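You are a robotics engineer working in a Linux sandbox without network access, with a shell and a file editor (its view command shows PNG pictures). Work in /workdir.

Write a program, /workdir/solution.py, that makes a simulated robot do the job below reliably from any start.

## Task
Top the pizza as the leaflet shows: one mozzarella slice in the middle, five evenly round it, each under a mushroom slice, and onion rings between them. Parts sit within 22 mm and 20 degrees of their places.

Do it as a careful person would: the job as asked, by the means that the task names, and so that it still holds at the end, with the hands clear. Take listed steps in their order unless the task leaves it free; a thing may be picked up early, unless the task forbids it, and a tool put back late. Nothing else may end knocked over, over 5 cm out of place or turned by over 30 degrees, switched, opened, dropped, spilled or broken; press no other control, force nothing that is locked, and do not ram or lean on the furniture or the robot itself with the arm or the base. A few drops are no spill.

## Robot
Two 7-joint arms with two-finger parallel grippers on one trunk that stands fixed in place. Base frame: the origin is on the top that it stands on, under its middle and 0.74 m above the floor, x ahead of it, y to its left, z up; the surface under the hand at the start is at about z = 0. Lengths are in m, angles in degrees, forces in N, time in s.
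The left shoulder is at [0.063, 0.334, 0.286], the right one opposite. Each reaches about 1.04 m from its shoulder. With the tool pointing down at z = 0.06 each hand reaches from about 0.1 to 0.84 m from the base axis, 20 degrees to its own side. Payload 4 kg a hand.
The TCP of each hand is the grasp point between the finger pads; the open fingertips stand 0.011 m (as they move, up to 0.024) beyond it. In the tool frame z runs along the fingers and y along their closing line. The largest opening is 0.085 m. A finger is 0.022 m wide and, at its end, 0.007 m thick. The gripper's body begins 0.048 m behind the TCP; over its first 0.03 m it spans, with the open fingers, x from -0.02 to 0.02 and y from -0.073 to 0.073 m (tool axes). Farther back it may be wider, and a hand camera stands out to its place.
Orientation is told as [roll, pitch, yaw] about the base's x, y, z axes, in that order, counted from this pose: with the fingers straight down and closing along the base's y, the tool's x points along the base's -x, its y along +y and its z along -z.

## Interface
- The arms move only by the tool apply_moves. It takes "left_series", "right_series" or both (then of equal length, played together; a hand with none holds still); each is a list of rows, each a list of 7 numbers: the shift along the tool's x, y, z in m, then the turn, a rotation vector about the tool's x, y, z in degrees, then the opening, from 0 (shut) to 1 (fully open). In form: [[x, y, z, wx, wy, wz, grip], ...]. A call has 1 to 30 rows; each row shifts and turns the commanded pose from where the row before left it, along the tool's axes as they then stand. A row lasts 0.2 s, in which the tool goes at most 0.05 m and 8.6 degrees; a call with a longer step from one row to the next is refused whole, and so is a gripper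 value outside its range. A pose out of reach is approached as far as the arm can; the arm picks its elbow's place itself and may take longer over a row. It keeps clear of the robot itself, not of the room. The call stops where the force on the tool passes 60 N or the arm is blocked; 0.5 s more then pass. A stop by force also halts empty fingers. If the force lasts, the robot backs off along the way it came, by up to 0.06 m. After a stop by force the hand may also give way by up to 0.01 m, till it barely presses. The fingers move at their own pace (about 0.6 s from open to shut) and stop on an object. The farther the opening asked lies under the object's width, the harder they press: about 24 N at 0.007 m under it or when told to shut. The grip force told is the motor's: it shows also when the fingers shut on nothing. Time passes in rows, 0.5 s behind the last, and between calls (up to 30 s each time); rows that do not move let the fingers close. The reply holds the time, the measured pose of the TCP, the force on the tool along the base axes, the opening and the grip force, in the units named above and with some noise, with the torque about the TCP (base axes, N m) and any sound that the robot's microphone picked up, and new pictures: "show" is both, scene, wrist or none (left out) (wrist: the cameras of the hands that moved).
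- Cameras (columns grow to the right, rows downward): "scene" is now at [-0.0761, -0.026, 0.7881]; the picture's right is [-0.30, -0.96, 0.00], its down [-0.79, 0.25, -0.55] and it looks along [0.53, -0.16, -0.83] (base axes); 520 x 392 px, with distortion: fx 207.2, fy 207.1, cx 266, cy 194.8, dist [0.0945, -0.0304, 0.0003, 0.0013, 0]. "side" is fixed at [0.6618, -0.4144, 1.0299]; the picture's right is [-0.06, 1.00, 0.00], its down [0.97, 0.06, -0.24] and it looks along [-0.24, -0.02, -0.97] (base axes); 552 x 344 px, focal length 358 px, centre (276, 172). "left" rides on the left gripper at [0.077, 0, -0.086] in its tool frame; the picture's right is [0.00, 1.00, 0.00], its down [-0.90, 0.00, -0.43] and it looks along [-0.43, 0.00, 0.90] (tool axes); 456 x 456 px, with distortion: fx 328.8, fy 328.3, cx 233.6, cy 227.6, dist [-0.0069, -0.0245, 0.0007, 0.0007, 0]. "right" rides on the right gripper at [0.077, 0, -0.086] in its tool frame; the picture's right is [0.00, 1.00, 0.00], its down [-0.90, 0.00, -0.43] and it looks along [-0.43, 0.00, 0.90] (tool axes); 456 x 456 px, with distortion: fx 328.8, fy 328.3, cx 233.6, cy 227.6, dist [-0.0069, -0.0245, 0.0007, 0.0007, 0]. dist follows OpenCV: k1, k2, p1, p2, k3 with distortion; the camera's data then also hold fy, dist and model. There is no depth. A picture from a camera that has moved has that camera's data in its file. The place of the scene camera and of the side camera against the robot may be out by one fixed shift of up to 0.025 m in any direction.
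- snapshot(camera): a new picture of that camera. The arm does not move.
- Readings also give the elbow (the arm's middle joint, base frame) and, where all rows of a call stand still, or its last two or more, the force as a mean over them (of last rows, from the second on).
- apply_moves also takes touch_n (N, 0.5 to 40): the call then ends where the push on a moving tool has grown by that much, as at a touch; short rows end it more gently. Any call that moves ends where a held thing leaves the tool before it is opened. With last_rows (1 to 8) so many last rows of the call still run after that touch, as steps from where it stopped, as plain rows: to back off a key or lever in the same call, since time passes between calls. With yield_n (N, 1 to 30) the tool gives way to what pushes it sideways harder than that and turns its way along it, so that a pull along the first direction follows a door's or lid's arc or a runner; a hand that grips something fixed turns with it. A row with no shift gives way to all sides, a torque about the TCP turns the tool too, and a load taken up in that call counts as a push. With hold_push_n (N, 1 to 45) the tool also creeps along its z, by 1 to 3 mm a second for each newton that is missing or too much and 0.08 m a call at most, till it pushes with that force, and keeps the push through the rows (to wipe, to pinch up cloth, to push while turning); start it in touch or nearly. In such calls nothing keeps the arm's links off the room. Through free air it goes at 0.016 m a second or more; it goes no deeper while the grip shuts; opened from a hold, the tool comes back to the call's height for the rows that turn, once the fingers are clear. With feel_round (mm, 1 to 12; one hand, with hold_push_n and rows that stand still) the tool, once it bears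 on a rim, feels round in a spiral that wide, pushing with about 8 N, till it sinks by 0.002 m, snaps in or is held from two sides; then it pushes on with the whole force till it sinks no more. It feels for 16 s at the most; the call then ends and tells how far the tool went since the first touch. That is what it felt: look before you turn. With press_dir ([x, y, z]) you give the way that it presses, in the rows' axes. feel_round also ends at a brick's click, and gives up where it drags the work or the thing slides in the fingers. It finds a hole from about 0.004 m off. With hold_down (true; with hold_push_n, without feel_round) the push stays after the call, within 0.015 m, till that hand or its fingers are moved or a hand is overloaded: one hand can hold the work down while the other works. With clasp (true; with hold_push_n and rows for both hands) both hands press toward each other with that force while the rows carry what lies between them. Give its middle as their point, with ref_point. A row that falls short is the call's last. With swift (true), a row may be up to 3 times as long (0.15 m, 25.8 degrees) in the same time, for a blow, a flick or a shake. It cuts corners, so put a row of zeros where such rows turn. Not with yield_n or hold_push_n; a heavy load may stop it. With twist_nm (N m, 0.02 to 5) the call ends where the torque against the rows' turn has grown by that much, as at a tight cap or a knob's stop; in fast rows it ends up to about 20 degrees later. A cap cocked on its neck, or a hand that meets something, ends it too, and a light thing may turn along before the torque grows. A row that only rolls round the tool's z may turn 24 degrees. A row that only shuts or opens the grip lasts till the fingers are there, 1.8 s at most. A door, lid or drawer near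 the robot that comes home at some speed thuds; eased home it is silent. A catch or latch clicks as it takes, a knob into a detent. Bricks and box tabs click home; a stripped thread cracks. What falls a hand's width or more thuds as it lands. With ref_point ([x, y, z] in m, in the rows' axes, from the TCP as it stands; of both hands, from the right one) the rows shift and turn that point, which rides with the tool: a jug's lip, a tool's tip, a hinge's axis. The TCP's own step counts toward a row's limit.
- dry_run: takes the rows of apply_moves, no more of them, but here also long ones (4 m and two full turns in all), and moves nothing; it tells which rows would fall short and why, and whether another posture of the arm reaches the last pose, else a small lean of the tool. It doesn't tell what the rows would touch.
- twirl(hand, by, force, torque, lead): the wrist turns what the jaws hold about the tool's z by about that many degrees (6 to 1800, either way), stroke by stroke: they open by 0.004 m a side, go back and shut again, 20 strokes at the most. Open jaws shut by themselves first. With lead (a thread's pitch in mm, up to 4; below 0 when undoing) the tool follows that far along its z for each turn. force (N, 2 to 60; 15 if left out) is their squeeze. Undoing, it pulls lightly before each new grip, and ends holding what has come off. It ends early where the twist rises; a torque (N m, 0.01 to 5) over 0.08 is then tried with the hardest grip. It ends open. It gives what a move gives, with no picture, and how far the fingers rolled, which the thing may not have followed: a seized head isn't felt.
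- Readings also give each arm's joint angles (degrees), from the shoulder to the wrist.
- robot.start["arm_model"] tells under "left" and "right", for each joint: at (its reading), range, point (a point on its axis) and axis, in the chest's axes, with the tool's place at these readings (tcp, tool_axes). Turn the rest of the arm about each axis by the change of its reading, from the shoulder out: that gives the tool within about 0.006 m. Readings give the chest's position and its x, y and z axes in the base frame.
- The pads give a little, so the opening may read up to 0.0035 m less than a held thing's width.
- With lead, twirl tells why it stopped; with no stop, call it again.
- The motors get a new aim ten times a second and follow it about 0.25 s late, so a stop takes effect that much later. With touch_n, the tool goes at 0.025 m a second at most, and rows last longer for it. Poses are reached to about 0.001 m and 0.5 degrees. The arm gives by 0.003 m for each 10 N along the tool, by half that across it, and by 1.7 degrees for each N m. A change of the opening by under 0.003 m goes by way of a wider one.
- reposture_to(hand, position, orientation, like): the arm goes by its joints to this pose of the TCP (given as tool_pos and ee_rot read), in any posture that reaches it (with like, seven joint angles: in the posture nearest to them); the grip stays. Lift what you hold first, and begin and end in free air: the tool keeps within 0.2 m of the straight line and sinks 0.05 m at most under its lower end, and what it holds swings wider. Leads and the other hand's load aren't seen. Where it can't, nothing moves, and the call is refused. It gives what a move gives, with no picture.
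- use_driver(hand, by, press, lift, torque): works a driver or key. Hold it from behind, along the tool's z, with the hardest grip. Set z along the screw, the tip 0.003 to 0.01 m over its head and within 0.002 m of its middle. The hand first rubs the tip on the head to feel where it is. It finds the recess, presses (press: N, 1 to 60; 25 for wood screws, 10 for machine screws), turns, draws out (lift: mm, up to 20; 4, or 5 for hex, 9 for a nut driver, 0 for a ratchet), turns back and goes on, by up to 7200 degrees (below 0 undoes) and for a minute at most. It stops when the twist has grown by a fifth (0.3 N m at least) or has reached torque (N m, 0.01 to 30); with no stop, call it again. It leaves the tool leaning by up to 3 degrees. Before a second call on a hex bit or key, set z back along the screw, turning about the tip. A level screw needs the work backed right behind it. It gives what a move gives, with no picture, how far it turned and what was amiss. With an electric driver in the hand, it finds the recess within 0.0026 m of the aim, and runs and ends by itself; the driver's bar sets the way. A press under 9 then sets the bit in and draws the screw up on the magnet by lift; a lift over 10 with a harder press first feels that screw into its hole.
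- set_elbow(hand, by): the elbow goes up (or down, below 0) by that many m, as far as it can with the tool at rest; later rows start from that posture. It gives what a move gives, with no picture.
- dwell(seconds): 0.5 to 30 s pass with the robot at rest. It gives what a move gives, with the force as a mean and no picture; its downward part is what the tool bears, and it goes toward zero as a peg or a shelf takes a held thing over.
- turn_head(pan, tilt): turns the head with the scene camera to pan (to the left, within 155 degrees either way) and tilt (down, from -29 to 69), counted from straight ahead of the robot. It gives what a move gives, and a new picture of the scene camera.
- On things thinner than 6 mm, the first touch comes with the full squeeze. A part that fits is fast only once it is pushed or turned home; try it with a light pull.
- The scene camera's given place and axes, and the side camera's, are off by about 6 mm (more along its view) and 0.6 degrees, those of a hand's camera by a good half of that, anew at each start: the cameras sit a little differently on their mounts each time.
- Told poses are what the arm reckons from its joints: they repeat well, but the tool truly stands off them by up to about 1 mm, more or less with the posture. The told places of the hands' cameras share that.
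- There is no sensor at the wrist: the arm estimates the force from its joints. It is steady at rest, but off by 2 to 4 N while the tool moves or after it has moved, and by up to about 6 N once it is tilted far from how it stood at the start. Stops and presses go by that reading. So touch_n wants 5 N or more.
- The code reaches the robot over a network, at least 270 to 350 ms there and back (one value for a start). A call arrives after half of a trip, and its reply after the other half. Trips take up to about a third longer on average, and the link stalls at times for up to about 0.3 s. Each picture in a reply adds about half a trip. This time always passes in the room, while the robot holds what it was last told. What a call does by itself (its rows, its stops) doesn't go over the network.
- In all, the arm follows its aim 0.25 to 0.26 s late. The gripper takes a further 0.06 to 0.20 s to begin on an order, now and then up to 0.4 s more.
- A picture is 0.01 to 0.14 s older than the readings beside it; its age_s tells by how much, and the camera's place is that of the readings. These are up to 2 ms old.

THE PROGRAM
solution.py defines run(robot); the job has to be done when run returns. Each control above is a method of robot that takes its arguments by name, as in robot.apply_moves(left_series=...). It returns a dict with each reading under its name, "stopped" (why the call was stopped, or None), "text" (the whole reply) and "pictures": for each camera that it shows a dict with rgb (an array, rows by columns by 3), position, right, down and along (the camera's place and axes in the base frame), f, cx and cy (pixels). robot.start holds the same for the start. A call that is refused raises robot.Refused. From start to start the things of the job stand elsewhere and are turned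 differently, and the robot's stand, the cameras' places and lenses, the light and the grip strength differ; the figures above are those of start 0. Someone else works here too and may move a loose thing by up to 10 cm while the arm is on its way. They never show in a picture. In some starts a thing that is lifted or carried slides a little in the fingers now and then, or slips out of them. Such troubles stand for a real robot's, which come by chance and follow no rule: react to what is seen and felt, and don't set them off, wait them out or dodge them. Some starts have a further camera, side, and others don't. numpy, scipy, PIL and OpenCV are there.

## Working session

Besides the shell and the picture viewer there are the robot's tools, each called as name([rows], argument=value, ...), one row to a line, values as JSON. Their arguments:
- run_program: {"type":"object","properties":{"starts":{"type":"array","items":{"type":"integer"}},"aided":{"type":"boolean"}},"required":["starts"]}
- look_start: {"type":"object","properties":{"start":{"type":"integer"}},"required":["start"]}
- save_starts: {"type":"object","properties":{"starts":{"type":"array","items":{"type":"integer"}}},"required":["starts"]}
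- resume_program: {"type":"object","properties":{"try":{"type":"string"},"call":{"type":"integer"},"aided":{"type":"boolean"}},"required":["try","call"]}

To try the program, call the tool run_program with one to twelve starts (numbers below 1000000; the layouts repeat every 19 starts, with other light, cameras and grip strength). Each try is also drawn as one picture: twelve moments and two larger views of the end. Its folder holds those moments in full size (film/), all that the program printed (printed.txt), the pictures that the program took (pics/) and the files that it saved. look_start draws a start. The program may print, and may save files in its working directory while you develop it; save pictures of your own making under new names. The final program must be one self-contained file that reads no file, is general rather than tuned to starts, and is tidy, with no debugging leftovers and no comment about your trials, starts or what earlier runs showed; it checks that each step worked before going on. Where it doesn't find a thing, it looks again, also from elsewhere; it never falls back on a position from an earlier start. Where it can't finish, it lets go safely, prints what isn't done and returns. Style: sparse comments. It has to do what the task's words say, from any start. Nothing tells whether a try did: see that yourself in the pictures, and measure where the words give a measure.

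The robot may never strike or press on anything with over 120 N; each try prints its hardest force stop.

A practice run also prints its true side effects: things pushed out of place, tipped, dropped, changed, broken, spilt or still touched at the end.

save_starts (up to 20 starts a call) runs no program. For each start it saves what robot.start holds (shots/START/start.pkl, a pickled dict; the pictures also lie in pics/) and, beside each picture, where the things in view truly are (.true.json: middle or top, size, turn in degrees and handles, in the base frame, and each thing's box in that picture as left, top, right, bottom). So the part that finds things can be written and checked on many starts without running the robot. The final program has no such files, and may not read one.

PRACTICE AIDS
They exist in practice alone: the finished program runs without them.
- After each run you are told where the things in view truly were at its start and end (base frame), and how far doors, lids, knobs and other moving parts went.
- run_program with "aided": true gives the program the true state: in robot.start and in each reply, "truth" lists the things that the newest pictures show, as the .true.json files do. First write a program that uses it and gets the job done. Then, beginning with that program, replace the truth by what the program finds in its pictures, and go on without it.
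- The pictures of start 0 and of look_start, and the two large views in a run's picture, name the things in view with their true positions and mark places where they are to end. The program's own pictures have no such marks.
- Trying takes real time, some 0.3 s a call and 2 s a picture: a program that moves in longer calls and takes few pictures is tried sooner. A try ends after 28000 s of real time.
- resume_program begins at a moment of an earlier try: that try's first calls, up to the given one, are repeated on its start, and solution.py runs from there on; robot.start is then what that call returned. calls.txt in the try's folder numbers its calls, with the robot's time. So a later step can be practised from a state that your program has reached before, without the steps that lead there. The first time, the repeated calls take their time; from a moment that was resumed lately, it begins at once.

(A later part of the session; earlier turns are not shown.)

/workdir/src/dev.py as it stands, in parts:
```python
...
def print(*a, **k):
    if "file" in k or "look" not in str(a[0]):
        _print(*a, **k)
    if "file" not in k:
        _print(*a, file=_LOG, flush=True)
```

```bash
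cd /workdir && sed -n 345,432p runs/018_start23/log.txt | cut -c1-200; cat dev/sheet.py; sed -n 185,215p runs/018_start23/calls.txt
```

```text
   onion ring []
dry run: every row is in reach
PLAN right mushroom slice [ 392. -209.   29.] tilt 2 angle 90 slot 3 72 twist -82 -87 lean 1.5 0.0 cost 1.3
dry run: every row is in reach
right at [ 392. -209.   62.] tw -82 miss [-0.4 -0.2 -0.4] 0.2 q [ 20  30   0 122   0  30 -82] sw 1 t 401.4 
PIC 55
   hover [0.1 0.5 0. ] 0.4 score 0.93
right at [ 392. -209.   44.] tw -82 miss [0.5 0.1 0.4] 0.4 q [ 19  33  -1 122   0  26 -81] sw 1 t 404.2 
   grip 0.0419 9.0
right at [ 382. -182.   67.] tw -87 miss [-0.   0.2  0. ] 0.2 q [ 24  29  -1 122   1  28 -87] sw 1 t 408.3 
PIC 56
   in hand [-0.  -0.3  0. ] 0.6 score 0.71
   sauce edge 34 of 42
right at [ 382. -182.   45.] tw -88 miss [ 0.  -0.5  0.1] 0.5 q [ 24  32   0 123   0  24 -87] sw 1 t 411.6 
   set 0.0419 9.2
dry run: every row is in reach
right at [ 417. -248.  250.] tw -88 miss [-0.4  0.6  0.1] 0.4 q [ 17  11   5 105  -1  64 -86] sw 1 t 415.7 
PIC 57
pizza [ 417.2 -247.9   10. ] share 1.00
   mozzarella slice [(416, -244, 20, -39, 0.96), (344, -259, 20, -51, 0.95), (406, -322, 20, -48, 0.95), (470, -195, 20, -51, 0.93), (384, -182, 20, -48, 0.93), (484, -282, 20, -48, 0.95)]
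   mushroom slice [(382, -183, 29, 27, 0.91), (485, -282, 29, -116, 0.92)]
   onion ring []
dry run: every row is in reach
right at [ 390. -205.  190.] tw -88 miss [-0.8 -0.1  0.1] 0.5 q [ 22  15   1 113  -1  52 -86] sw 0 t 419.0 
PIC 58
dry run: every row is in reach
right at [ 390. -205.  190.] tw 40 miss [-0.5 -0.4 -0.2] 0.2 q [  2  16 -23 113   8  52  33] sw 7 t 424.4 
PIC 59
INSPECT mushroom slice [ 390. -205.   19.] [(345, -261, 29, 2, 0.91), (470, -193, 29, 2, 0.9), (382, -182, 29, 2, 0.88), (386, -193, 26, 27, 0.56), (357, -259, 28, 43, 0.56), (345, -245, 27, 31, 0.52)
   mozzarella slice [(416, -243, 20, -43, 0.93), (344, -259, 20, -50, 0.89), (470, -194, 20, -45, 0.93), (384, -181, 20, -44, 0.88), (406, -321, 20, -51, 0.75)]
   onion ring []
dry run: every row is in reach
PLAN right mushroom slice [ 491. -474.   21.] tilt 0 angle 90 slot 3 216 twist 82 80 lean 0.0 0.0 cost 0.6
dry run: every row is in reach
right at [ 491. -474.   54.] tw 82 miss [ 0.3 -0.1  0. ] 0.3 q [-29  40 -16 103  17  39  68] sw 11 t 433.2 
PIC 60
   hover [-0.3  0.5  0. ] 0.4 score 0.93
right at [ 491. -473.   36.] tw 83 miss [ 0.7  0.6 -0. ] 0.3 q [-28  42 -15 104  18  36  68] sw 11 t 436.1 
   grip 0.0416 9.6
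right at [ 407. -322.   66.] tw 80 miss [-0.2 -0.5  0.8] 0.3 q [-14  30 -20 123  20  29  61] sw 11 t 440.8 
PIC 61
   in hand [ 0.5 -0.3  0. ] -0.3 score 0.71
   sauce edge 19 of 23
right at [ 407. -322.   45.] tw 80 miss [0.2 0.1 1. ] 0.4 q [-12  34 -18 124  23  25  59] sw 11 t 444.2 
   set 0.0416 9.7
dry run: every row is in reach
right at [ 417. -248.  250.] tw 80 miss [-1.5 -0.5  0.8] 0.4 q [-15  14 -34 104   8  64  72] sw 10 t 448.5 
PIC 62
pizza [ 417.  -247.5   10. ] share 0.97
   mozzarella slice [(416, -244, 20, -44, 0.94), (470, -194, 20, -46, 0.94), (383, -181, 20, -40, 0.91), (484, -281, 20, -53, 0.86), (344, -259, 20, -47, 0.82)]
   mushroom slice [(485, -281, 29, -116, 0.89), (408, -322, 29, 173, 0.87)]
   onion ring [(593, -371, 22, -18, 0.94)]
dry run: every row is in reach
right at [ 390. -205.  190.] tw 80 miss [-0.2  0.1 -0.4] 0.3 q [ -8  18 -35 113  13  53  68] sw 12 t 451.9 
PIC 63
dry run: every row is in reach
right at [ 390. -205.  190.] tw -40 miss [ 0.3 -0.  -0.3] 0.4 q [ 13  15  -9 113   4  52 -43] sw 3 t 457.1 
PIC 64
INSPECT mushroom slice [ 390. -205.   19.] [(345, -261, 28, 3, 0.9), (470, -193, 29, 4, 0.9), (382, -182, 28, 2, 0.88), (386, -193, 24, 27, 0.56), (357, -259, 25, 42, 0.54), (344, -245, 26, 32, 0.52),
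   mozzarella slice [(384, -181, 20, -45, 0.93), (416, -243, 20, -45, 0.94), (470, -194, 20, -39, 0.95), (344, -259, 20, -51, 0.89), (406, -321, 20, -51, 0.9)]
   onion ring []
dry run: every row is in reach
PLAN right mushroom slice [ 382. -182.   29.] tilt 0 angle 270 slot 0 72.68275052901782 twist 92 66 lean 0.0 0.0 cost 0.8
dry run: every row is in reach
right at [ 382. -182.   62.] tw 92 miss [-0.3  0.2  1. ] 0.4 q [  0  35 -33 122  35  33  58] sw 20 t 470.2 
PIC 65
   hover [-0.4 -0.3  0. ] -0.2 score 0.82
right at [ 381. -182.   44.] tw 92 miss [ 0.4 -0.3  0. ] 0.1 q [  3  37 -30 122  37  30  56] sw 19 t 473.1 
   grip 0.0416 10.2
right at [302. -39.  66.] tw 66 miss [-0.2  0.5 -0.8] 0.3 q [ 27  36 -33 117  33  36  35] sw 20 t 477.9 
PIC 66
   in hand [-0.1  0.2  0. ] -0.3 score 0.72
right at [302. -39.  37.] tw 67 miss [-0.  -0.1  0.1] 0.2 q [ 30  40 -29 118  36  32  32] sw 19 t 481.7 
   set 0.0416 10.0
dry run: every row is in reach
right at [ 417. -247.  250.] tw 67 miss [-0.9 -0.   0.6] 0.2 q [-15  14 -34 104   9  64  58] sw 10 t 486.4 
PIC 67
pizza [ 416.9 -247.4   10. ] share 0.97
   mozzarella slice [(416, -244, 20, -44, 0.94), (383, -181, 20, -45, 0.95), (470, -194, 20, -46, 0.94), (484, -282, 20, -46, 0.88)]
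   MISSED mushroom slice [ 390. -204.   19.]
   mushroom slice [(408, -306, 29, -6, 0.7), (485, -282, 29, -117, 0.89)]
   onion ring [(592, -371, 22, -1, 0.94)]
dry run: every row is in reach
right at [ 390. -204.  190.] tw 67 miss [-1.   0.3 -0.7] 0.3 q [ -7  18 -36 113  13  53  53] sw 13 t 489.9 
PIC 68
dry run: every row is in reach
right at [ 390. -204.  190.] tw -40 miss [ 0.7  0.2 -0.3] 0.5 q [ 10  15 -12 113   4  52 -43] sw 4 t 494.8 
PIC 69
import sys,pickle,numpy as np,cv2
from PIL import Image
run=sys.argv[1]; ids=[int(a) for a in sys.argv[2:]]
K=pickle.load(open(f'/workdir/runs/{run}/kept.pkl','rb'))
ims=[]
for i in ids:
    im=np.ascontiguousarray(K[i]['rgb']).copy()
    im=cv2.resize(im,(456,456)) if im.shape[:2]!=(456,456) else im
    cv2.putText(im,str(i),(5,20),0,0.7,(0,255,255),2); ims.append(im)
n=3
while len(ims)%n: ims.append(ims[0]*0)
Image.fromarray(np.vstack([np.hstack(ims[i:i+n]) for i in range(0,len(ims),n)])).save('/tmp/sheet.png')
185 470.2 s apply_moves
186 473.1 s apply_moves
187 475.0 s apply_moves
188 477.9 s apply_moves
189 481.7 s apply_moves
190 483.0 s apply_moves
191 483.4 s dry_run
192 486.4 s apply_moves
193 488.2 s dry_run
194 489.9 s apply_moves
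195 490.5 s dry_run
196 494.8 s apply_moves
197 501.4 s dry_run
198 503.4 s apply_moves
199 504.1 s dry_run
200 508.7 s apply_moves
201 515.8 s dry_run
202 516.2 s dry_run
203 519.3 s apply_moves
204 522.3 s apply_moves
205 523.7 s apply_moves
206 525.1 s apply_moves
207 526.6 s apply_moves
208 527.0 s dry_run
209 529.3 s apply_moves
210 529.9 s dry_run
211 534.7 s apply_moves
212 541.5 s dry_run
213 541.9 s dry_run
214 544.2 s apply_moves
215 547.1 s apply_moves
```

```bash
cd /workdir && python3 dev/sheet.py 018_start23 65 66 72 73 74 75 76 77 && echo ok
```

```text
ok
```

View /tmp/sheet.png

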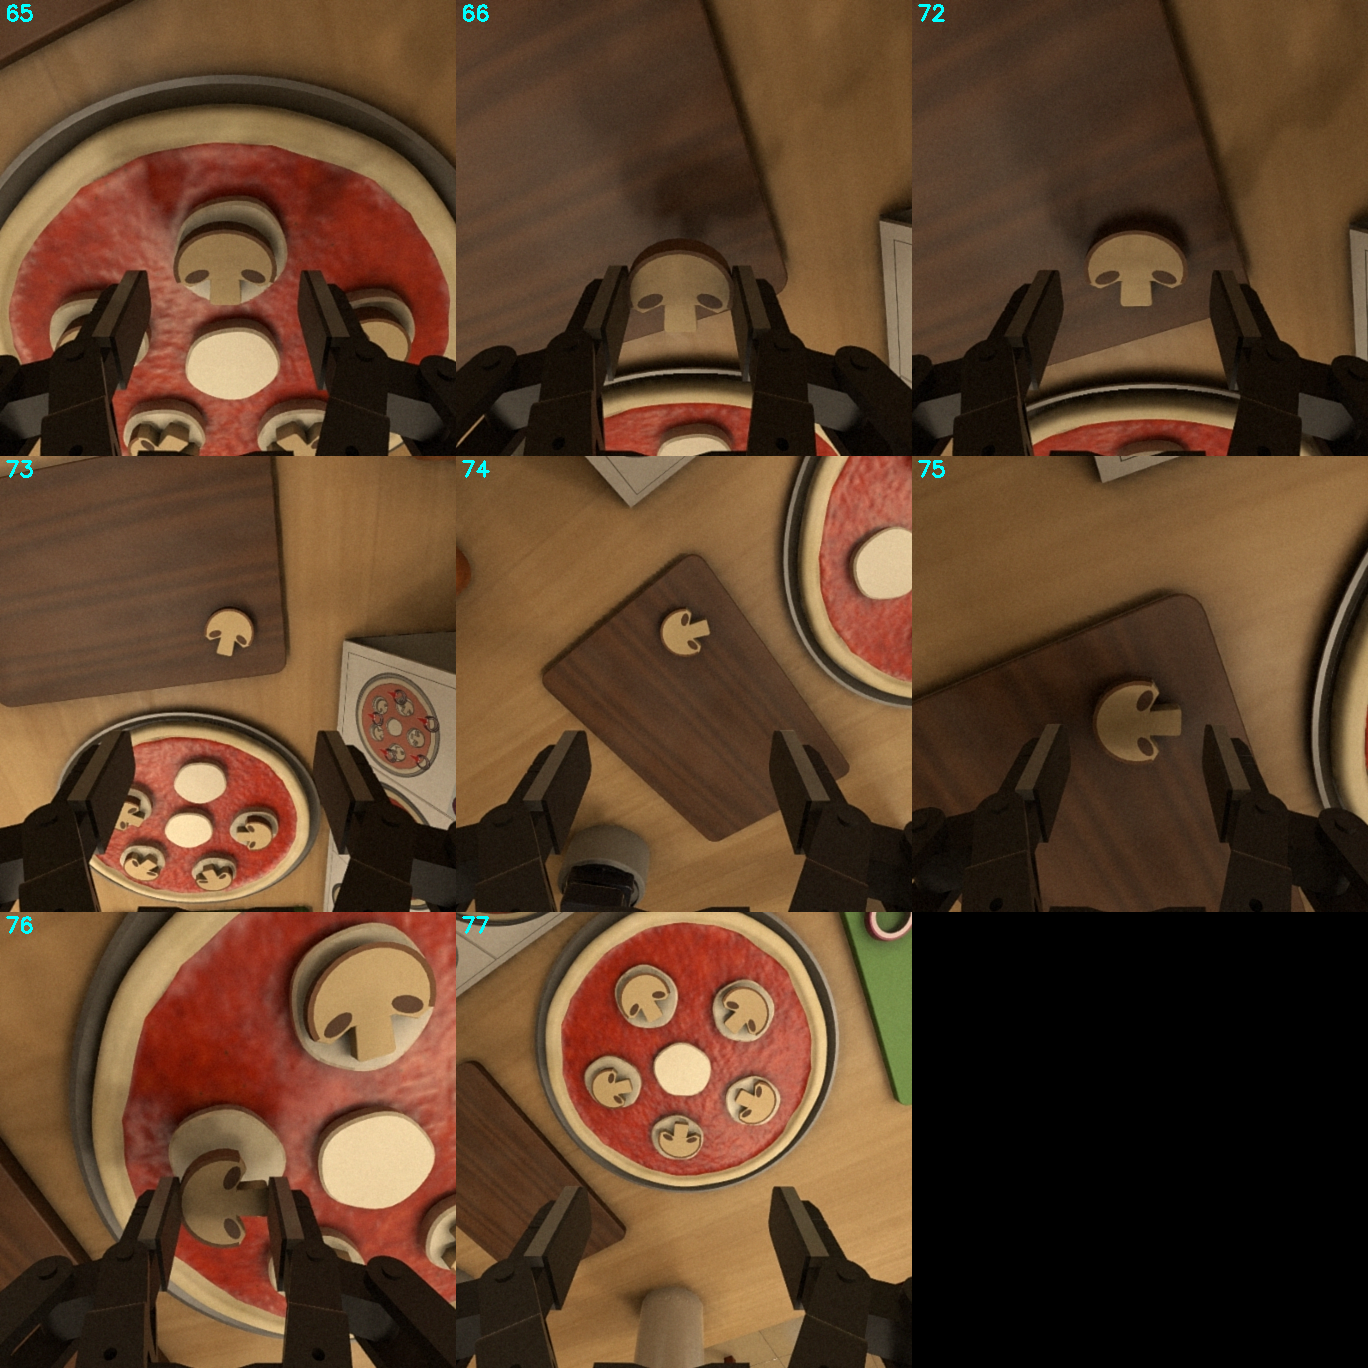

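```bash
cd /workdir && python3 - <<'E'
import glob,re,collections
rows=[]
for f in sorted(glob.glob('runs/*/log.txt')+glob.glob('runs/*/printed.txt')):
    kind=None
    for l in open(f):
        m=re.match(r'PLAN \w+ (\w+).*?angle (\S+)',l)
        if m: kind,ang=m.group(1),m.group(2)
        elif l.startswith('PLAN'): kind=l.split()[2]; ang='?'
        m=re.match(r'\s+grip (\S+) (\S+)',l)
        if m and kind:
            rows.append((kind,ang,float(m.group(1)),float(m.group(2)),f))
import numpy as np
for k in ('mushroom','mozzarella','onion'):
    r=[x for x in rows if x[0].startswith(k[:4])]
    print(k,len(r))
    print(sorted(collections.Counter(int(x[3]) for x in r).items()))
    print(sorted(collections.Counter(x[2] for x in r).items()))
for x in rows:
    if x[0].startswith('mush') and (x[3]>13 or x[3]<7): print(x)
E
ls dev; ls runs | head -60
```

```text
mushroom 155
[(0, 1), (1, 1), (5, 8), (6, 26), (7, 39), (8, 50), (9, 15), (10, 6), (11, 3), (12, 3), (13, 1), (14, 1), (29, 1)]
[(0.034, 1), (0.0358, 1), (0.036, 1), (0.0363, 3), (0.0364, 1), (0.0368, 1), (0.037, 1), (0.0371, 1), (0.0377, 1), (0.038, 2), (0.0384, 2), (0.0394, 1), (0.0396, 1), (0.0399, 1), (0.0411, 1), (0.0412, 1), (0.0413, 1), (0.0416, 8), (0.0419, 19), (0.042, 66), (0.0422, 9), (0.0423, 9), (0.0424, 8), (0.0425, 13), (0.0429, 2)]
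mozzarella 183
[(6, 8), (7, 15), (8, 22), (9, 45), (10, 30), (11, 21), (12, 23), (13, 10), (14, 5), (15, 1), (16, 3)]
[(0.0527, 3), (0.0528, 14), (0.053, 2), (0.0531, 41), (0.0532, 35), (0.0533, 6), (0.0535, 17), (0.0536, 52), (0.0537, 8), (0.0538, 3), (0.054, 2)]
onion 145
[(0, 2), (7, 2), (9, 4), (10, 7), (11, 9), (12, 15), (13, 7), (14, 15), (15, 12), (16, 5), (17, 10), (18, 8), (19, 15), (20, 10), (21, 8), (22, 5), (23, 7), (24, 2), (25, 2)]
[(0.0348, 1), (0.0352, 1), (0.0384, 9), (0.0387, 5), (0.0388, 3), (0.0389, 10), (0.039, 2), (0.0391, 3), (0.0392, 3), (0.0393, 3), (0.0394, 1), (0.0396, 15), (0.0397, 10), (0.0399, 9), (0.04, 22), (0.0401, 4), (0.0403, 23), (0.0404, 5), (0.0405, 16)]
('mushroom', '?', 0.0424, 6.5, 'runs/012_start0/log.txt')
('mushroom', '?', 0.0424, 6.4, 'runs/012_start0/log.txt')
('mushroom', '?', 0.0424, 6.5, 'runs/012_start2/log.txt')
('mushroom', '?', 0.0424, 6.8, 'runs/012_start2/log.txt')
('mushroom', '?', 0.0425, 5.9, 'runs/012_start4/log.txt')
('mushroom', '?', 0.0425, 6.9, 'runs/012_start4/log.txt')
('mushroom', '?', 0.0425, 6.7, 'runs/012_start4/log.txt')
('mushroom', '?', 0.0425, 6.3, 'runs/012_start4/log.txt')
('mushroom', '?', 0.0425, 6.6, 'runs/012_start4/log.txt')
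('mushroom', '?', 0.0424, 6.7, 'runs/012_start7/log.txt')
('mushroom', '?', 0.0423, 6.2, 'runs/012_start8/log.txt')
('mushroom', '?', 0.0423, 6.4, 'runs/012_start8/log.txt')
('mushroom', '?', 0.0423, 5.9, 'runs/012_start8/log.txt')
('mushroom', '?', 0.0423, 6.1, 'runs/012_start8/log.txt')
('mushroom', '?', 0.0423, 6.1, 'runs/012_start8/log.txt')
('mushroom', '270', 0.0429, 5.2, 'runs/014_start12/log.txt')
('mushroom', '90', 0.0423, 5.8, 'runs/014_start12/log.txt')
('mushroom', '90', 0.0423, 5.7, 'runs/014_start12/log.txt')
('mushroom', '270', 0.0423, 5.8, 'runs/014_start12/log.txt')
('mushroom', '270', 0.0423, 6.9, 'runs/014_start12/log.txt')
('mushroom', '0', 0.034, 1.4, 'runs/015_start14/log.txt')
('mushroom', '255', 0.0411, 13.9, 'runs/016_start16/log.txt')
('mushroom', '120', 0.0396, 14.3, 'runs/017_start18/log.txt')
('mushroom', '90', 0.0422, 6.5, 'runs/017_start20/log.txt')
('mushroom', '270', 0.0422, 6.7, 'runs/017_start20/log.txt')
('mushroom', '270', 0.0422, 6.8, 'runs/017_start20/log.txt')
('mushroom', '270', 0.0399, 0.1, 'runs/017_start20/log.txt')
('mushroom', '90', 0.0425, 6.6, 'runs/017_start22/log.txt')
('mushroom', '270', 0.0425, 6.9, 'runs/017_start22/log.txt')
('mushroom', '90', 0.0422, 6.4, 'runs/018_start20/log.txt')
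('mushroom', '270', 0.0422, 6.5, 'runs/018_start20/log.txt')
('mushroom', '90', 0.0422, 6.8, 'runs/018_start20/log.txt')
('mushroom', '270', 0.0422, 6.5, 'runs/018_start20/log.txt')
('mushroom', '270', 0.0384, 29.1, 'runs/018_start23/log.txt')
('mushroom', '270', 0.0425, 6.1, 'runs/018_start32/log.txt')
('mushroom', '270', 0.0425, 6.0, 'runs/018_start32/log.txt')
('mushroom', '90', 0.0425, 5.8, 'runs/018_start32/log.txt')
('mushroom', '270', 0.0425, 5.5, 'runs/018_start32/log.txt')
('mushroom', '90', 0.0425, 6.5, 'runs/018_start32/log.txt')
brief.sh
check.py
drops.py
ed.py
geo.py
inhand.py
leaf.py
lib0.py
load.py
m.jpg
m.png
m0.jpg
m12.jpg
m16.jpg
m4.jpg
m8.jpg
mont.py
mont2.py
sheet.py
show_strays.py
src_v2b
src_v3
t1.py
t2.py
t3.py
test_calib.py
test_cheese.py
test_hover.py
test_parts.py
test_plan.py
test_scene.py
test_settle.py
test_strays.py
v2_dev.py
002_start6
003_start6
004_start6
005_start6
006_start0
007_start0
007_start5
008_start11
008_start3
008_start5
009_start6
010_start6
011_start13
011_start6
012_start0
012_start1
012_start2
012_start3
012_start4
012_start5
012_start7
012_start8
013_start1
013_start10
013_start3
013_start8
014_start12
014_start9
015_start14
015_start15
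016_start16
017_start14
017_start17
017_start18
017_start19
017_start20
017_start22
018_start20
018_start23
018_start32
```

```bash
cd /workdir && cp -r src dev/src_v4 && cat > solution.py <<'E'
def run(robot):
    def fingers(o):
        r = robot.apply_moves(right_series=[[0.0] * 6 + [o / 0.085]])
        return r
    t = robot.start["clock"]
    print("start", robot.start["right_width"], t)
    r = fingers(0.0456 - 0.0061)
    print(r["text"])
    print(r["right_width"], r["right_gripper_force"], r["clock"] - t)
    r = robot.dwell(seconds=1)
    print(r["right_width"], r["right_gripper_force"], r["clock"] - t)
    fingers(0.06)
E
```

```text
(no output)
```

resume_program(try="018_start23", call=204)

```text
start 23: the program ran to its end; ended at 528 s after 3 calls; force stops 0; side effects: none; picture: runs/019_start23/film.png
truly, at the start (base frame, m): pizza base middle [0.417, -0.247, 0.008], turned -45.0 degrees; mozzarella slice middle [0.117, -0.116, 0.017], turned 159.0 degrees; mozzarella slice middle [0.183, -0.174, 0.017], turned -134.0 degrees; mozzarella slice middle [0.177, -0.048, 0.017], turned -67.0 degrees; mozzarella slice middle [0.243, -0.106, 0.017], turned 0.0 degrees; mozzarella slice middle [0.236, 0.019, 0.017], turned 67.0 degrees; mozzarella slice middle [0.302, -0.039, 0.017], turned 134.0 degrees; mushroom slice middle [0.491, -0.473, 0.017], turned 155.0 degrees; mushroom slice middle [0.538, -0.521, 0.017], turned -138.0 degrees; mushroom slice middle [0.586, -0.57, 0.017], turned -71.0 degrees; mushroom slice middle [0.542, -0.423, 0.017], turned -4.0 degrees; mushroom slice middle [0.59, -0.471, 0.017], turned 63.0 degrees; onion ring middle [0.593, -0.372, 0.017], turned 155.0 degrees; onion ring middle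 [0.641, -0.42, 0.017], turned -138.0 degrees; onion ring middle [0.689, -0.468, 0.017], turned -71.0 degrees; onion ring middle [0.643, -0.321, 0.017], turned -4.0 degrees
truly, at the end (base frame, m): pizza base middle [0.417, -0.247, 0.008], turned -45.0 degrees; mozzarella slice middle [0.406, -0.322, 0.015], turned -48.0 degrees; mozzarella slice middle [0.383, -0.181, 0.015], turned -42.0 degrees; mozzarella slice middle [0.47, -0.195, 0.015], turned -42.0 degrees; mozzarella slice middle [0.416, -0.244, 0.015], turned -43.0 degrees; mozzarella slice middle [0.344, -0.259, 0.015], turned -46.0 degrees; mozzarella slice middle [0.484, -0.282, 0.015], turned -51.0 degrees; mushroom slice middle [0.407, -0.322, 0.024], turned 172.0 degrees; mushroom slice middle [0.484, -0.282, 0.024], turned -116.0 degrees; mushroom slice middle [0.47, -0.194, 0.024], turned -45.0 degrees; mushroom slice middle [0.302, -0.039, 0.017], turned 27.0 degrees; mushroom slice middle [0.346, -0.261, 0.024], turned 99.0 degrees; onion ring middle [0.593, -0.372, 0.017], turned 155.0 degrees; onion ring middle [0.641, -0.42, 0.017], turned -138.0 degrees; onion ring middle [0.689, -0.468, 0.017], turned -71.0 degrees; onion ring middle [0.643, -0.321, 0.017], turned -4.0 degrees
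start 0.0592 522.3
clock: 524.2
left_tool_pos: [0.3108, 0.1607, 0.2608]
left_ee_rot: [-0.1, -8.0, 144.8]
left_force: [0.6, -0.1, -0.3]
left_mean force: [0.67, -0.19, -0.31]
left_ft_torque: [-0.07, 0.01, -0.11]
left_width: 0.0851
left_gripper_force: 0.0
left_joint angles: [29.7, 8.6, -5.0, 106.8, 0.9, 72.6, 0.2]
left_elbow: [0.1169, 0.3041, 0.7019]
right_tool_pos: [0.3016, -0.0391, 0.0362]
right_ee_rot: [0.0, 0.0, -62.9]
right_force: [0.5, -1.6, -0.1]
right_mean force: [0.53, -1.64, 0.16]
right_ft_torque: [0.02, 0.06, -0.05]
right_width: 0.0416
right_gripper_force: 9.6
right_joint angles: [31.4, 38.7, -26.3, 118.5, 33.5, 30.1, 34.7]
right_elbow: [0.2859, -0.199, 0.6159]
right joints allow a turn about the tool's z of: [310.0, -170.0]
chest position: [0.0001, 0.0, 0.286]
chest axes: [[1.0, 0.0, 0.0], [0.0, 1.0, 0.0], [0.0, 0.0, 1.0]]
head pan, tilt: [-20.2, 58.7]
0.0416 9.6 1.900000000000091
0.0416 9.0 3.800000000000068
```

```bash
cd /workdir && cat > solution.py <<'E'
import time, numpy as np
def run(robot):
    rng = np.random.default_rng(1)
    def fingers(o):
        return robot.apply_moves(right_series=[[0.0] * 6 + [o / 0.085]])
    out = []
    for i in range(150):
        o = rng.uniform(0.052, 0.060)
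        fingers(o)
        dy = rng.uniform(-0.0012, 0.0012)
        r = robot.apply_moves(right_series=[[0, dy, 0, 0, 0, 0, o / 0.085]])
        t = r["clock"]
        time.sleep(rng.uniform(0, 0.1))
        r = fingers(0.0395)
        out.append("%.1f/%.1f/%.1f" % (1000 * r["right_width"], r["right_gripper_force"], r["clock"] - t))
        if r["right_width"] < 0.041:
            print("CRUSH", i, o, dy)
            break
    print(" ".join(out))
    fingers(0.06)
E
```

```text
(no output)
```

resume_program(try="018_start23", call=204)

```text
start 23: the program ran to its end; ended at 569 s after 31 calls; force stops 0; side effects: topping mushroom4 broken; picture: runs/020_start23/film.png
truly, at the start (base frame, m): pizza base middle [0.417, -0.247, 0.008], turned -45.0 degrees; mozzarella slice middle [0.117, -0.116, 0.017], turned 159.0 degrees; mozzarella slice middle [0.183, -0.174, 0.017], turned -134.0 degrees; mozzarella slice middle [0.177, -0.048, 0.017], turned -67.0 degrees; mozzarella slice middle [0.243, -0.106, 0.017], turned 0.0 degrees; mozzarella slice middle [0.236, 0.019, 0.017], turned 67.0 degrees; mozzarella slice middle [0.302, -0.039, 0.017], turned 134.0 degrees; mushroom slice middle [0.491, -0.473, 0.017], turned 155.0 degrees; mushroom slice middle [0.538, -0.521, 0.017], turned -138.0 degrees; mushroom slice middle [0.586, -0.57, 0.017], turned -71.0 degrees; mushroom slice middle [0.542, -0.423, 0.017], turned -4.0 degrees; mushroom slice middle [0.59, -0.471, 0.017], turned 63.0 degrees; onion ring middle [0.593, -0.372, 0.017], turned 155.0 degrees; onion ring middle [0.641, -0.42, 0.017], turned -138.0 degrees; onion ring middle [0.689, -0.468, 0.017], turned -71.0 degrees; onion ring middle [0.643, -0.321, 0.017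], turned -4.0 degrees
truly, at the end (base frame, m): pizza base middle [0.417, -0.247, 0.008], turned -45.0 degrees; mozzarella slice middle [0.406, -0.322, 0.015], turned -48.0 degrees; mozzarella slice middle [0.383, -0.181, 0.015], turned -42.0 degrees; mozzarella slice middle [0.47, -0.195, 0.015], turned -42.0 degrees; mozzarella slice middle [0.416, -0.244, 0.015], turned -43.0 degrees; mozzarella slice middle [0.344, -0.259, 0.015], turned -46.0 degrees; mozzarella slice middle [0.484, -0.282, 0.015], turned -51.0 degrees; mushroom slice middle [0.407, -0.322, 0.024], turned 172.0 degrees; mushroom slice middle [0.484, -0.282, 0.024], turned -116.0 degrees; mushroom slice middle [0.47, -0.194, 0.024], turned -45.0 degrees; mushroom slice middle [0.302, -0.039, 0.017], turned 27.0 degrees; mushroom slice middle [0.346, -0.261, 0.024], turned 99.0 degrees; onion ring middle [0.593, -0.372, 0.017], turned 155.0 degrees; onion ring middle [0.641, -0.42, 0.017], turned -138.0 degrees; onion ring middle [0.689, -0.468, 0.017], turned -71.0 degrees; onion ring middle [0.643, -0.321, 0.017], turned -4.0 degrees
CRUSH 9 0.05421512963236296 -0.0008144351789396954
41.6/8.9/2.0 41.6/9.5/1.9 41.6/10.4/2.2 41.6/9.3/2.0 41.6/9.7/2.0 41.6/9.8/2.1 41.6/9.9/1.7 41.3/4.6/2.1 41.3/5.1/1.5 40.3/0.0/2.4
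```

```bash
cd /workdir && for r in 003_start6 004_start6 005_start6 006_start0 007_start0 009_start6 010_start6; do echo "== $r"; wc -l runs/$r/solution.py; head -c 2500 runs/$r/printed.txt; echo; done 2>&1 | cut -c1-220 | head -170
```

```text
== 003_start6
46 runs/003_start6/solution.py
 5.8 [0.4995, 0.0299, 0.2997] [0.0, -34.8, 0.0] F [0.1, -1.1, -0.9] w 0.0853 gf 0.0 q [18.0, 33.1, -57.9, 89.8, 65.4, 70.8, 88.2]
 7.7 [0.5404, -0.0802, 0.2002] [0.0, -30.4, -0.1] F [-3.4, -1.2, -0.7] w 0.0853 gf 0.1 q [0.1, 36.3, -57.0, 105.2, 71.9, 54.2, 87.6]
 10.2 [0.5502, 0.0392, 0.2006] [0.1, -29.8, -0.1] F [-3.4, -0.7, -0.3] w 0.0853 gf 0.1 q [18.1, 44.7, -52.8, 87.2, 70.1, 64.2, 88.2]
 12.9 [0.5804, -0.0884, 0.3006] [0.1, -30.0, 0.0] F [-1.1, -0.9, -0.4] w 0.0853 gf 0.0 q [-5.5, 33.3, -63.4, 89.4, 59.6, 63.9, 108.4]
 16.1 [0.5498, 0.1396, 0.2001] [-0.3, -30.1, 0.1] F [-2.5, -0.6, 0.3] w 0.0853 gf 0.1 q [32.1, 52.8, -50.1, 68.7, 70.4, 72.3, 91.3]
 18.8 [0.4004, 0.0297, 0.2484] [0.1, 0.1, 0.3] F [0.1, -2.3, -0.3] w 0.0853 gf 0.1 q [12.1, 44.4, -68.4, 79.0, 40.8, 83.2, 101.5]
 20.5 [0.3995, 0.0298, 0.2504] [0.0, 19.9, -0.2] F [-0.5, -1.2, -1.2] w 0.0853 gf 0.0 q [12.7, 54.7, -69.0, 62.4, 31.0, 97.5, 110.0]
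 23.0 [0.3307, -0.2509, 0.1499] [0.2, 0.0, 0.1] F [0.0, -0.5, -1.7] w 0.0853 gf 0.0 q [-41.5, 37.9, -84.2, 127.4, 46.0, 57.9, 110.2]
clock: 23.0
left_tool_pos: [0.35, 0.3999, 0.2999]
left_ee_rot: [-0.2, 0.1, 0.2]
left_force: [-0.3, 0.5, 0.6]
left_ft_torque: [-0.07, 0.01, 0.07]
left_width: 0.0853
left_gripper_force: 0.0
left_joint angles: [-89.4, 15.6, -90.6, 106.5, 16.0, 74.3, 174.2]
left_elbow: [0.0491, 0.4369, 0.6932]
right_tool_pos: [0.3307, -0.2509, 0.1499]
right_ee_rot: [0.2, 0.0, 0.1]
right_force: [0.0, -0.5, -1.7]
right_ft_torque: [-0.02, 0.09, 0.07]
right_width: 0.0853
right_gripper_force: 0.0
right_joint angles: [-41.5, 37.9, -84.2, 127.4, 46.0, 57.9, 110.2]
right_elbow: [0.2421, -0.5059, 0.6218]
right joints allow a turn about the tool's z of: [340.0, -100.0]
chest position: [0.0001, 0.0002, 0.2859]
chest axes: [[1.0, -0.0001, 0.0], [0.0001, 1.0, 0.0], [0.0, 0.0, 1.0]]
head pan, tilt: [-3.0, 63.5]
{'stopped': None, 'text': 'right hand would fall short: row 1 (row 1: joint 4 at its end (1 is at the shoulder); short by 0.165 m and 0.0 degrees; no clear posture reaches the last pose from here)', 'right hand would fal
{'stopped': None, 'text': 'every row is in reach', 'every row is in reach': '', 'pictures': {}}
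{'stopped': None, 'text': 'taken', 'taken': ''}

== 004_start6
72 runs/004_start6/solution.py
STOP stopped in row 28 (right hand): the force on the tool changed by as much as was asked; the commanded pose now lies on the row's line, as far along as the tool got
touch 0.085 10.0 [0.4001, -0.4305, 0.0107] [0.0, 0.0, 0.0] F [-2.4, -0.8, 1.7] w 0.0853 gf 0.5 q [-54.6, 55.7, -58.1, 122.9, 71.4, 47.7, 129.0]
STOP stopped in row 20 (right hand): the force on the tool changed by as much as was asked; the commanded pose now lies on the row's line, as far along as the tool got
touch 0.065 18.4 [0.4004, -0.4298, 0.0175] [0.0, 0.0, 0.0] F [-1.8, -0.4, 1.0] w 0.0651 gf 0.1 q [-54.8, 54.8, -58.7, 122.7, 69.9, 48.0, 130.1]
STOP stopped in row 18 (right hand): the force on the tool changed by as much as was asked; the commanded pose now lies on the row's line, as far along as the tool got
touch 0.054 26.4 [0.4007, -0.4292, 0.02] [0.0, 0.0, 0.0] F [-0.7, -1.2, 0.6] w 0.0544 gf 0.1 q [-54.9, 54.3, -58.7, 122.7, 69.2, 47.9, 130.5]
STOP stopped in row 16 (right hand): the force on the tool changed by as much as was asked; the commanded pose now lies on the row's line, as far along as the tool got
touch 0.040 34.2 [0.3998, -0.4297, 0.0224] [0.0, 0.0, -0.1] F [1.7, -1.9, -0.7] w 0.0403 gf 0.1 q [-55.0, 53.9, -58.8, 122.7, 68.7, 47.9, 130.9]
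STOP stopped in row 14 (right hand): the force on the tool changed by as much as was asked; the commanded pose now lies on the row's line, as far along as the tool got
touch 0.020 41.6 [0.4001, -0.4299, 0.0239] [0.0, -0.1, -0.1] F [-1.2, -1.7, -0.4] w 0.0199 gf 0.0 q [-55.0, 53.6, -58.8, 122.6, 68.3, 47.8, 131.3]
down 50.7 [0.3458, 0.2639, 0.0346] [0.0, 0.1, -0.3] F [0.2, 1.0, -0.1] w 0.0725 gf 0.0 q [-2.6, 32.7, -20.3, 134.1, 36.2, 18.4, 130.8]
moz 0.058 52.1 0.0584 0.1 [0.2, 0.9, 0.0]
moz 0.057 53.6 0.0571 0.0 [0.3, 1.0, 0.0]
moz 0.056 55.1 0.0565 0.0 [0.2, 1.3, 0.0]
moz 0.055 56.6 0.0552 0.1 [0.3, 1.3, 0.1]
moz 0.054 58.1 0.0544 0.0 [0.5, 1.4, 0.1]
moz 0.053 59.6 0.0685 0.0 [0.5, 1.5, 0.4]
moz 0.052 61.1 0.0527 33.5 [0.3, 1.1, 0.4]
grip 62.1 [0.3456, 0.2638, 0.0347] [-0.1, 0.2, -0.2] F [0.3, 1.3, 0.4] w 0.0536 gf 4.1 q [-2.7, 32.7, -20.4, 134.1, 36.1, 18.4, 130.8]
lift 63.6 [0.3464, 0.2641, 0.0695] [-0.1, 0.1, -0.2] F [1.2, 1.3, -1.0] w 0.0536 gf 3.6 q [-9.5, 27.8, -28.8, 132.2, 30.3, 26.3, 136.0]
over 66.6 [0.4292, 0.0309, 0.069] [0.2, -0.2, 0.3] F [-0.2, 0.9, -0.1] w 0.0536 gf 3.8 q [21.6, 42.7, -27.5, 98.3, 26.4, 45.5, 117.9]
set 68.5 [0.429, 0.0308, 0.0347] [0.1, -0.2, -0.1] F [0.9, 1.1, 0.2] w 0.0536 gf 3.7 q [22.7, 46.1, -25
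== 005_start6
65 runs/005_start6/solution.py
a [43.5] dt 1.5 0.0441 1.0 None
   dwell 0.0441 1.8
   lift 0.0441 1.7 None
b [45.5, 44.5, 43.5] dt 4.7 0.0437 0.0 None
   dwell 0.0437 0.0
   lift 0.0437 0.0 None
c [49.9, 46.7, 43.5] dt 1.9 0.0437 0.1 None
   dwell 0.0437 0.1
   lift 0.0437 0.0 None
d [44.5, 44.0, 43.5] dt 9.2 0.0441 0.9 None
   dwell 0.0441 1.2
   lift 0.0441 1.2 None
e [47, 47] dt 1.8 0.0473 0.0 None
e [43.5] dt 1.5 0.0443 1.1 None
   dwell 0.0443 0.9
   lift 0.0443 1.0 None
o1 [0] dt 1.5 0.0384 35.8 None
   dwell 0.0384 35.8
   lift 0.0384 36.1 None
o2 [34] dt 1.6 0.0393 20.5 None
   dwell 0.0393 21.0
   lift 0.0393 20.5 None
m1 [0] dt 1.9 0.0527 35.7 None
   dwell 0.0527 35.8
   lift 0.0527 35.3 None
m2 [50] dt 1.5 0.0527 9.3 None
   dwell 0.0527 9.4
   lift 0.0527 9.6 None

== 006_start0
58 runs/006_start0/solution.py
 6.2 [0.5683, -0.5593, 0.0364] [-0.1, 0.0, 66.9] F [0.3, 0.3, 0.6] w 0.056 gf 0.0 q [-18.0, 50.3, 11.4, 82.0, -11.8, 48.8, -79.9]
a 43.2 dt 1.7 w 0.0441 f 2.0   dwell 0.0441 1.6
a 43.2 dt 1.3 w 0.0435 f 2.0   dwell 0.0435 1.6
a 43.2 dt 1.3 w 0.0420 f 17.6   dwell 0.0435 0.0
a 43.2 dt 1.3 w 0.0435 f 0.1   dwell 0.0435 0.0
a 43.2 dt 1.3 w 0.0435 f 0.1   dwell 0.0435 0.0
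a 43.2 dt 1.3 w 0.0435 f 0.1   dwell 0.0435 0.0
 42.4 [0.6185, -0.6058, 0.0359] [0.0, 0.1, -45.8] F [-0.8, -0.2, 0.8] w 0.0564 gf 0.1 q [-7.0, 63.5, 45.5, 65.1, -43.7, 67.7, -174.4]
b 42.6 dt 1.4 w 0.0435 f 1.7   dwell 0.0435 2.3
b 42.6 dt 1.3 w 0.0435 f 2.2   dwell 0.0435 1.8
b 42.6 dt 1.3 w 0.0435 f 2.2   dwell 0.0435 2.6
b 42.6 dt 1.5 w 0.0435 f 2.6   dwell 0.0435 2.6
b 42.6 dt 1.3 w 0.0435 f 1.9   dwell 0.0435 2.0
b 42.6 dt 1.2 w 0.0435 f 2.6   dwell 0.0435 2.5
 78.2 [0.6672, -0.6525, 0.0358] [0.0, -0.1, 20.7] F [0.4, 0.6, 0.3] w 0.0564 gf 0.2 q [-18.3, 69.4, 33.2, 42.0, -32.2, 74.7, -118.7]
c 42.0 dt 1.5 w 0.0431 f 3.8   dwell 0.0431 3.7
c 42.0 dt 1.3 w 0.0431 f 2.9   dwell 0.0431 2.7
c 42.0 dt 1.3 w 0.0435 f 2.0   dwell 0.0435 2.4
c 42.0 dt 1.2 w 0.0435 f 2.6   dwell 0.0428 2.5
c 42.0 dt 1.3 w 0.0412 f 20.2   dwell 0.0431 1.0
c 42.0 dt 1.3 w 0.0428 f 1.2   dwell 0.0428 2.3
 114.5 [0.6183, -0.5082, 0.0363] [0.1, -0.1, 87.8] F [0.8, 0.1, 0.9] w 0.0568 gf 0.0 q [-7.3, 54.2, 20.6, 74.8, -20.6, 54.7, -60.2]
d 41.0 dt 1.4 w 0.0428 f 4.1   dwell 0.0428 4.6
d 41.0 dt 1.5 w 0.0428 f 4.3   dwell 0.0428 4.8
d 41.0 dt 2.1 w 0.0428 f 4.8   dwell 0.0428 5.1
 138.3 [0.6675, -0.5537, 0.0359] [-0.3, 0.0, -24.7] F [0.0, 0.1, 0.2] w 0.0564 gf 0.0 q [-3.3, 65.8, 44.1, 57.4, -42.0, 70.5, -163.1]
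e 39.0 dt 2.0 w 0.0420 f 8.5   dwell 0.042 7.9
e 39.0 dt 1.5 w 0.0420 f 7.7   dwell 0.042 7.8

== 007_start0
57 runs/007_start0/solution.py
shut 18.8
w41.5 41.5 [ 0.  0. -0.]
 43.1/3.5 42.8/4.7 42.8/3.5 42.8/2.4 42.8/2.6 42.8/2.7 42.4/0.4 42.0/0.7 42.4/0.1 42.0/0.6 42.4/1.3 42.0/1.5 42.4/1.0 42.0/1.4 42.4/0.9 42.0/1.1 42.4/0.9 42.0/1.8 42.4/1.3 42.0/1.4
w40.5 40.5 [-0.     0.001 -0.   ]
 42.4/5.7 42.8/5.1 42.8/4.5 42.8/4.1 42.8/4.6 42.8/4.8 42.8/4.8 42.4/5.8 42.8/5.4 42.8/4.9 42.8/4.8 42.8/4.4 42.8/4.9 42.8/4.7 42.8/4.8 42.4/5.4 42.8/4.9 42.8/4.9 42.8/4.7 42.8/4.8
w39.0 39 [ 0.001  0.001 -0.001]
 42.0/7.8 42.0/8.4 42.0/8.7 42.0/8.6 42.0/8.4 42.0/7.0 42.0/8.1 42.0/8.9 42.0/7.4 42.0/8.5
w36.0 36 [-0.001  0.    -0.001]
 41.2/13.1
w0.0 0 [ 0.001  0.    -0.   ]
 36.9/20.1

== 009_start6
59 runs/009_start6/solution.py
m0 3.1 [0.4202, 0.3098, 0.1597] [0.0, 0.0, 0.2] F [0.4, 1.6, 1.4] w 0.0853 gf 0.1 q [-24.1, 22.5, -35.5, 114.1, 17.2, 48.6, 159.0]
m1 7.2 [0.3598, 0.3604, 0.1203] [-0.1, 0.2, 79.8] F [0.7, 0.9, 0.7] w 0.0853 gf 0.0 q [-18.0, 17.8, -14.5, 128.0, 7.4, 34.9, 98.3]
m2 11.6 [0.3201, 0.3101, 0.0888] [-0.1, -0.1, 159.7] F [0.9, 1.5, 0.9] w 0.0853 gf 0.0 q [9.2, 18.3, 6.1, 137.6, -4.3, 24.3, 20.8]
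elbow 12.8 [0.3201, 0.3101, 0.0888] [-0.1, -0.1, 159.7] F [0.9, 1.3, 1.1] w 0.0853 gf 0.2 q [9.2, 18.3, 6.1, 137.6, -4.3, 24.3, 20.8]
None [0.192, 0.3141, 0.685]
park 17.0 [0.198, 0.5991, 0.3504] [0.0, 0.3, -159.8] F [0.3, 0.9, -0.6] w 0.0853 gf 0.1 q [-22.9, -2.9, 38.7, 100.8, 1.6, 81.3, 41.0]
o0 20.3 [0.4597, -0.2602, 0.1198] [0.0, 0.0, 0.0] F [-0.2, -0.3, 0.5] w 0.0853 gf 0.1 q [-31.3, 46.6, -66.8, 108.6, 50.0, 60.6, 122.9]
l0 23.8 [0.5853, -0.0897, 0.1649] [0.2, -22.0, -0.2] F [-1.8, -0.9, -1.2] w 0.0853 gf 0.0 q [-2.6, 45.4, -56.8, 93.7, 65.4, 56.9, 102.5]
l1 26.9 [0.5842, 0.0497, 0.1652] [0.0, -21.9, 0.2] F [-0.9, -1.6, -0.7] w 0.0853 gf 0.0 q [17.4, 53.0, -53.5, 75.0, 65.0, 66.9, 100.3]
l2 29.8 [0.615, 0.0851, 0.2353] [-0.3, -15.0, 0.1] F [-0.7, -1.1, 0.5] w 0.0853 gf 0.1 q [25.1, 57.6, -55.1, 44.3, 57.0, 85.4, 119.8]
o1 36.7 [0.4, -0.2201, 0.1199] [0.5, 0.2, 79.7] F [-0.4, -1.3, 0.1] w 0.0853 gf 0.0 q [-30.3, 63.1, -91.4, 116.7, 64.6, 79.6, 175.4]
o2 39.7 [0.3901, -0.228, 0.1138] [0.1, 0.2, 96.5] F [0.6, -0.4, -1.0] w 0.0853 gf 0.1 q [-21.5, 92.4, -120.3, 119.8, 75.8, 117.4, 175.3]
elbow 41.0 [0.3901, -0.228, 0.1137] [0.1, 0.2, 96.5] F [0.9, -0.3, -0.7] w 0.0853 gf 0.0 q [-21.5, 92.4, -120.3, 119.8, 75.8, 117.4, 175.3]
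None [0.446, -0.498, 0.274]
clock: 41.0
left_tool_pos: [0.1979, 0.5989, 0.3502]
left_ee_rot: [0.0, 0.3, -159.8]
left_force: [-0.7, 1.3, -0.1]
left_ft_torque: [-0.09, -0.11, 0.05]
left_width: 0.0853
left_gripper_force: 0.1
left_joint angles: [-22.9, -2.9, 38.7, 100.8, 1.6, 81.3, 41.0]
left_elbow: [0.0409, 0.329, 0.7061]
right_tool_pos: [0.3901, -0.228, 0.1137]
right_ee_rot: [0.1, 0.2, 96.5]
right_force: [0.9, -0.3, -0.7]
right_ft_torque: [0.04, 0.16, 0.01]
right_width: 0.0853
right_gripper_force: 0.0
right_joint angles: [-21.5, 92.4, -120.3, 119.8, 75.8, 117.4, 175.3]
right_elbow: [0.446, -0.498, 0.274]
right hand out of reach, approached as far as the arm can: row 1
chest position: [0.0001, 0.0002, 0.2859]
```

```bash
cd /workdir && grep -n -B3 -m1 "grip 0.0531 16.2" runs/018_start23/log.txt | cut -c1-200; grep -n -B3 -m1 "grip 0.0416 9.5" runs/018_start23/log.txt | cut -c1-200; sed -n 1,100p runs/018_start23/calls.txt | tr '\n' ';' | cut -c1-2500; cat runs/007_start0/solution.py | sed -n 25,60p
```

```text
50-PIC 7
51-   hover [-0.6 -0.2  0.1] 0.1 score 0.94
52-right at [ 242. -106.   34.] tw 6 miss [-0.1  1.2 -0.3] 0.3 q [ 32  34 -25 135  46  19 -41] sw 15 t 77.5 
53:   grip 0.0531 16.2
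204-PIC 30
205-   hover [-0.6  0.9  0. ] 0.4 score 0.93
206-right at [ 539. -521.   36.] tw -27 miss [ 0.3  0.1 -0.6] 0.3 q [-15  46  12  92 -13  43 -16] sw 8 t 250.0 
207:   grip 0.0416 9.5
1 7.2 s apply_moves;2 14.1 s apply_moves;3 15.2 s apply_moves;4 15.6 s dry_run;5 18.1 s apply_moves;6 19.6 s dry_run;7 24.2 s apply_moves;8 24.9 s dry_run;9 31.9 s apply_moves;10 34.0 s apply_moves;11 42.4 s apply_moves;12 42.8 s dry_run;13 46.5 s apply_moves;14 48.4 s dry_run;15 48.9 s dry_run;16 51.6 s apply_moves;17 52.1 s dry_run;18 57.0 s apply_moves;19 57.5 s dry_run;20 64.5 s apply_moves;21 66.6 s apply_moves;22 69.3 s dry_run;23 69.8 s dry_run;24 74.7 s apply_moves;25 77.5 s apply_moves;26 78.7 s apply_moves;27 82.1 s apply_moves;28 85.4 s apply_moves;29 86.7 s apply_moves;30 87.1 s dry_run;31 89.8 s apply_moves;32 92.8 s set_elbow;33 94.9 s dry_run;34 95.4 s dry_run;35 98.7 s apply_moves;36 101.6 s apply_moves;37 102.9 s apply_moves;38 106.8 s apply_moves;39 110.2 s apply_moves;40 111.5 s apply_moves;41 111.9 s dry_run;42 114.6 s apply_moves;43 117.6 s set_elbow;44 119.0 s dry_run;45 119.4 s dry_run;46 122.7 s apply_moves;47 125.6 s apply_moves;48 126.9 s apply_moves;49 131.9 s apply_moves;50 135.6 s apply_moves;51 137.3 s apply_moves;52 137.7 s dry_run;53 140.3 s apply_moves;54 142.6 s dry_run;55 143.0 s dry_run;56 148.7 s apply_moves;57 151.5 s apply_moves;58 153.6 s apply_moves;59 160.0 s apply_moves;60 162.3 s apply_moves;61 164.9 s apply_moves;62 168.2 s apply_moves;63 169.4 s apply_moves;64 169.8 s dry_run;65 172.5 s apply_moves;66 174.4 s dry_run;67 174.8 s dry_run;68 180.2 s apply_moves;69 183.0 s apply_moves;70 185.4 s apply_moves;71 192.3 s apply_moves;72 193.6 s apply_moves;73 195.7 s apply_moves;74 197.8 s apply_moves;75 201.1 s apply_moves;76 202.4 s apply_moves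;77 202.8 s dry_run;78 205.4 s apply_moves;79 208.6 s set_elbow;80 209.1 s dry_run;81 209.6 s dry_run;82 216.3 s apply_moves;83 219.1 s apply_moves;84 220.4 s apply_moves;85 224.7 s apply_moves;86 228.1 s apply_moves;87 229.4 s apply_moves;88 229.8 s dry_run;89 232.4 s apply_moves;90 235.1 s set_elbow;91 235.5 s dry_run;92 238.0 s apply_moves;93 240.4 s dry_run;94 240.8 s dry_run;95 247.1 s apply_moves;96 250.0 s apply_moves;97 252.0 s apply_moves;98 255.7 s apply_moves;99 258.0 s apply_moves;100 260.5 s apply_moves;
            rep=s.r.apply_moves(**{s.side+'_series':rows[:30]},**k);rows=rows[30:]
            s.read(rep)
            if rep['stopped']: print('STOP',rep['stopped']);break
        return rep
    def hold(s,grip,n=1,**k):
        s.grip=grip
        rep=s.r.apply_moves(**{s.side+'_series':[[0,0,0,0,0,0,grip]]*n},**k);s.read(rep);return rep
    def pr(s,tag=''):
        r=s.rep;d=s.side
        print(tag,r['clock'],r[d+'_tool_pos'],r[d+'_ee_rot'],'F',r[d+'_force'],'w',r[d+'_width'],'gf',r[d+'_gripper_force'],'q',r[d+'_joint angles'])
def run(robot):
    L=Arm(robot,'left');R=Arm(robot,'right')
    pics={}
    def keep(name,A,rep):
        p=rep['pictures'][A.side];p['tp']=A.p.copy();p['tR']=A.R.copy();p['w']=rep[A.side+'_width'];pics[name]=p
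    def test(A,name,t,wopen,z,w,n=6):
        x,y=t['centre'][:2];yaw=(t['yaw']+180)%180-90
        A.go([x,y,0.07],rot(yaw),wopen/85)
        A.go([x,y,z],rot(yaw),step=0.015);print(name,w,np.round(A.p-[x,y,z],3))
        keep(name+'_0',A,A.hold(A.grip,2,show='wrist'))
        s=''
        for i in range(n):
            rep=A.hold(w/85,1);s+=' %.1f/%.1f'%(1000*rep[A.side+'_width'],rep[A.side+'_gripper_force'])
            A.hold(wopen/85,1)
        print(s)
        keep(name+'_1',A,A.hold(A.grip,2,show='wrist'))
        A.go([x,y,0.07],rot(yaw))
    z=0.012+0.002+0.0218
    rep=R.hold(0,2);print('shut',rep['right_gripper_force'])
    ms=[t for t in robot.start['truth'] if t['name'].startswith('mush')]
    R.go([0.5,-0.55,0.15],rot(),1)
    for t,w,n in zip(ms,[41.5,40.5,39,36,0],[20,20,10,1,1]): test(R,'w%.1f'%w,t,56,z,w,n)
    pickle.dump(pics,open('pics.pkl','wb'))
```

```bash
cd /workdir && cat > solution.py <<'E'
import time, numpy as np
def run(robot):
    rng = np.random.default_rng(1)
    def fingers(o):
        return robot.apply_moves(right_series=[[0.0] * 6 + [o / 0.085]])
    robot.apply_moves(right_series=[[0, 0, -0.003, 0, 0, 0, 0.8]])
    rows = []
    s = 1
    for i in range(70):
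        o = rng.uniform(0.058, 0.085)
        fingers(o)
        t = robot.apply_moves(right_series=[[0, 0, 0.0001, 0, 0, 0, o / 0.085], [0, 0, -0.0001, 0, 0, 0, o / 0.085]])["clock"]
        s = -s
        r = robot.apply_moves(right_series=[[0.0002 * s, 0, 0, 0, 0, 0, 0.050 / 0.085]])
        r2 = robot.dwell(seconds=0.5)
        rows.append((o, "%.0f:%.1f/%.1f/%.1f>%.1f/%.1f" % (1000 * o, 1000 * r["right_width"], r["right_gripper_force"], r["clock"] - t, 1000 * r2["right_width"], r2["right_gripper_force"])))
    print("  ".join(x for _, x in sorted(rows)))
    fingers(0.07)
E
```

```text
(no output)
```

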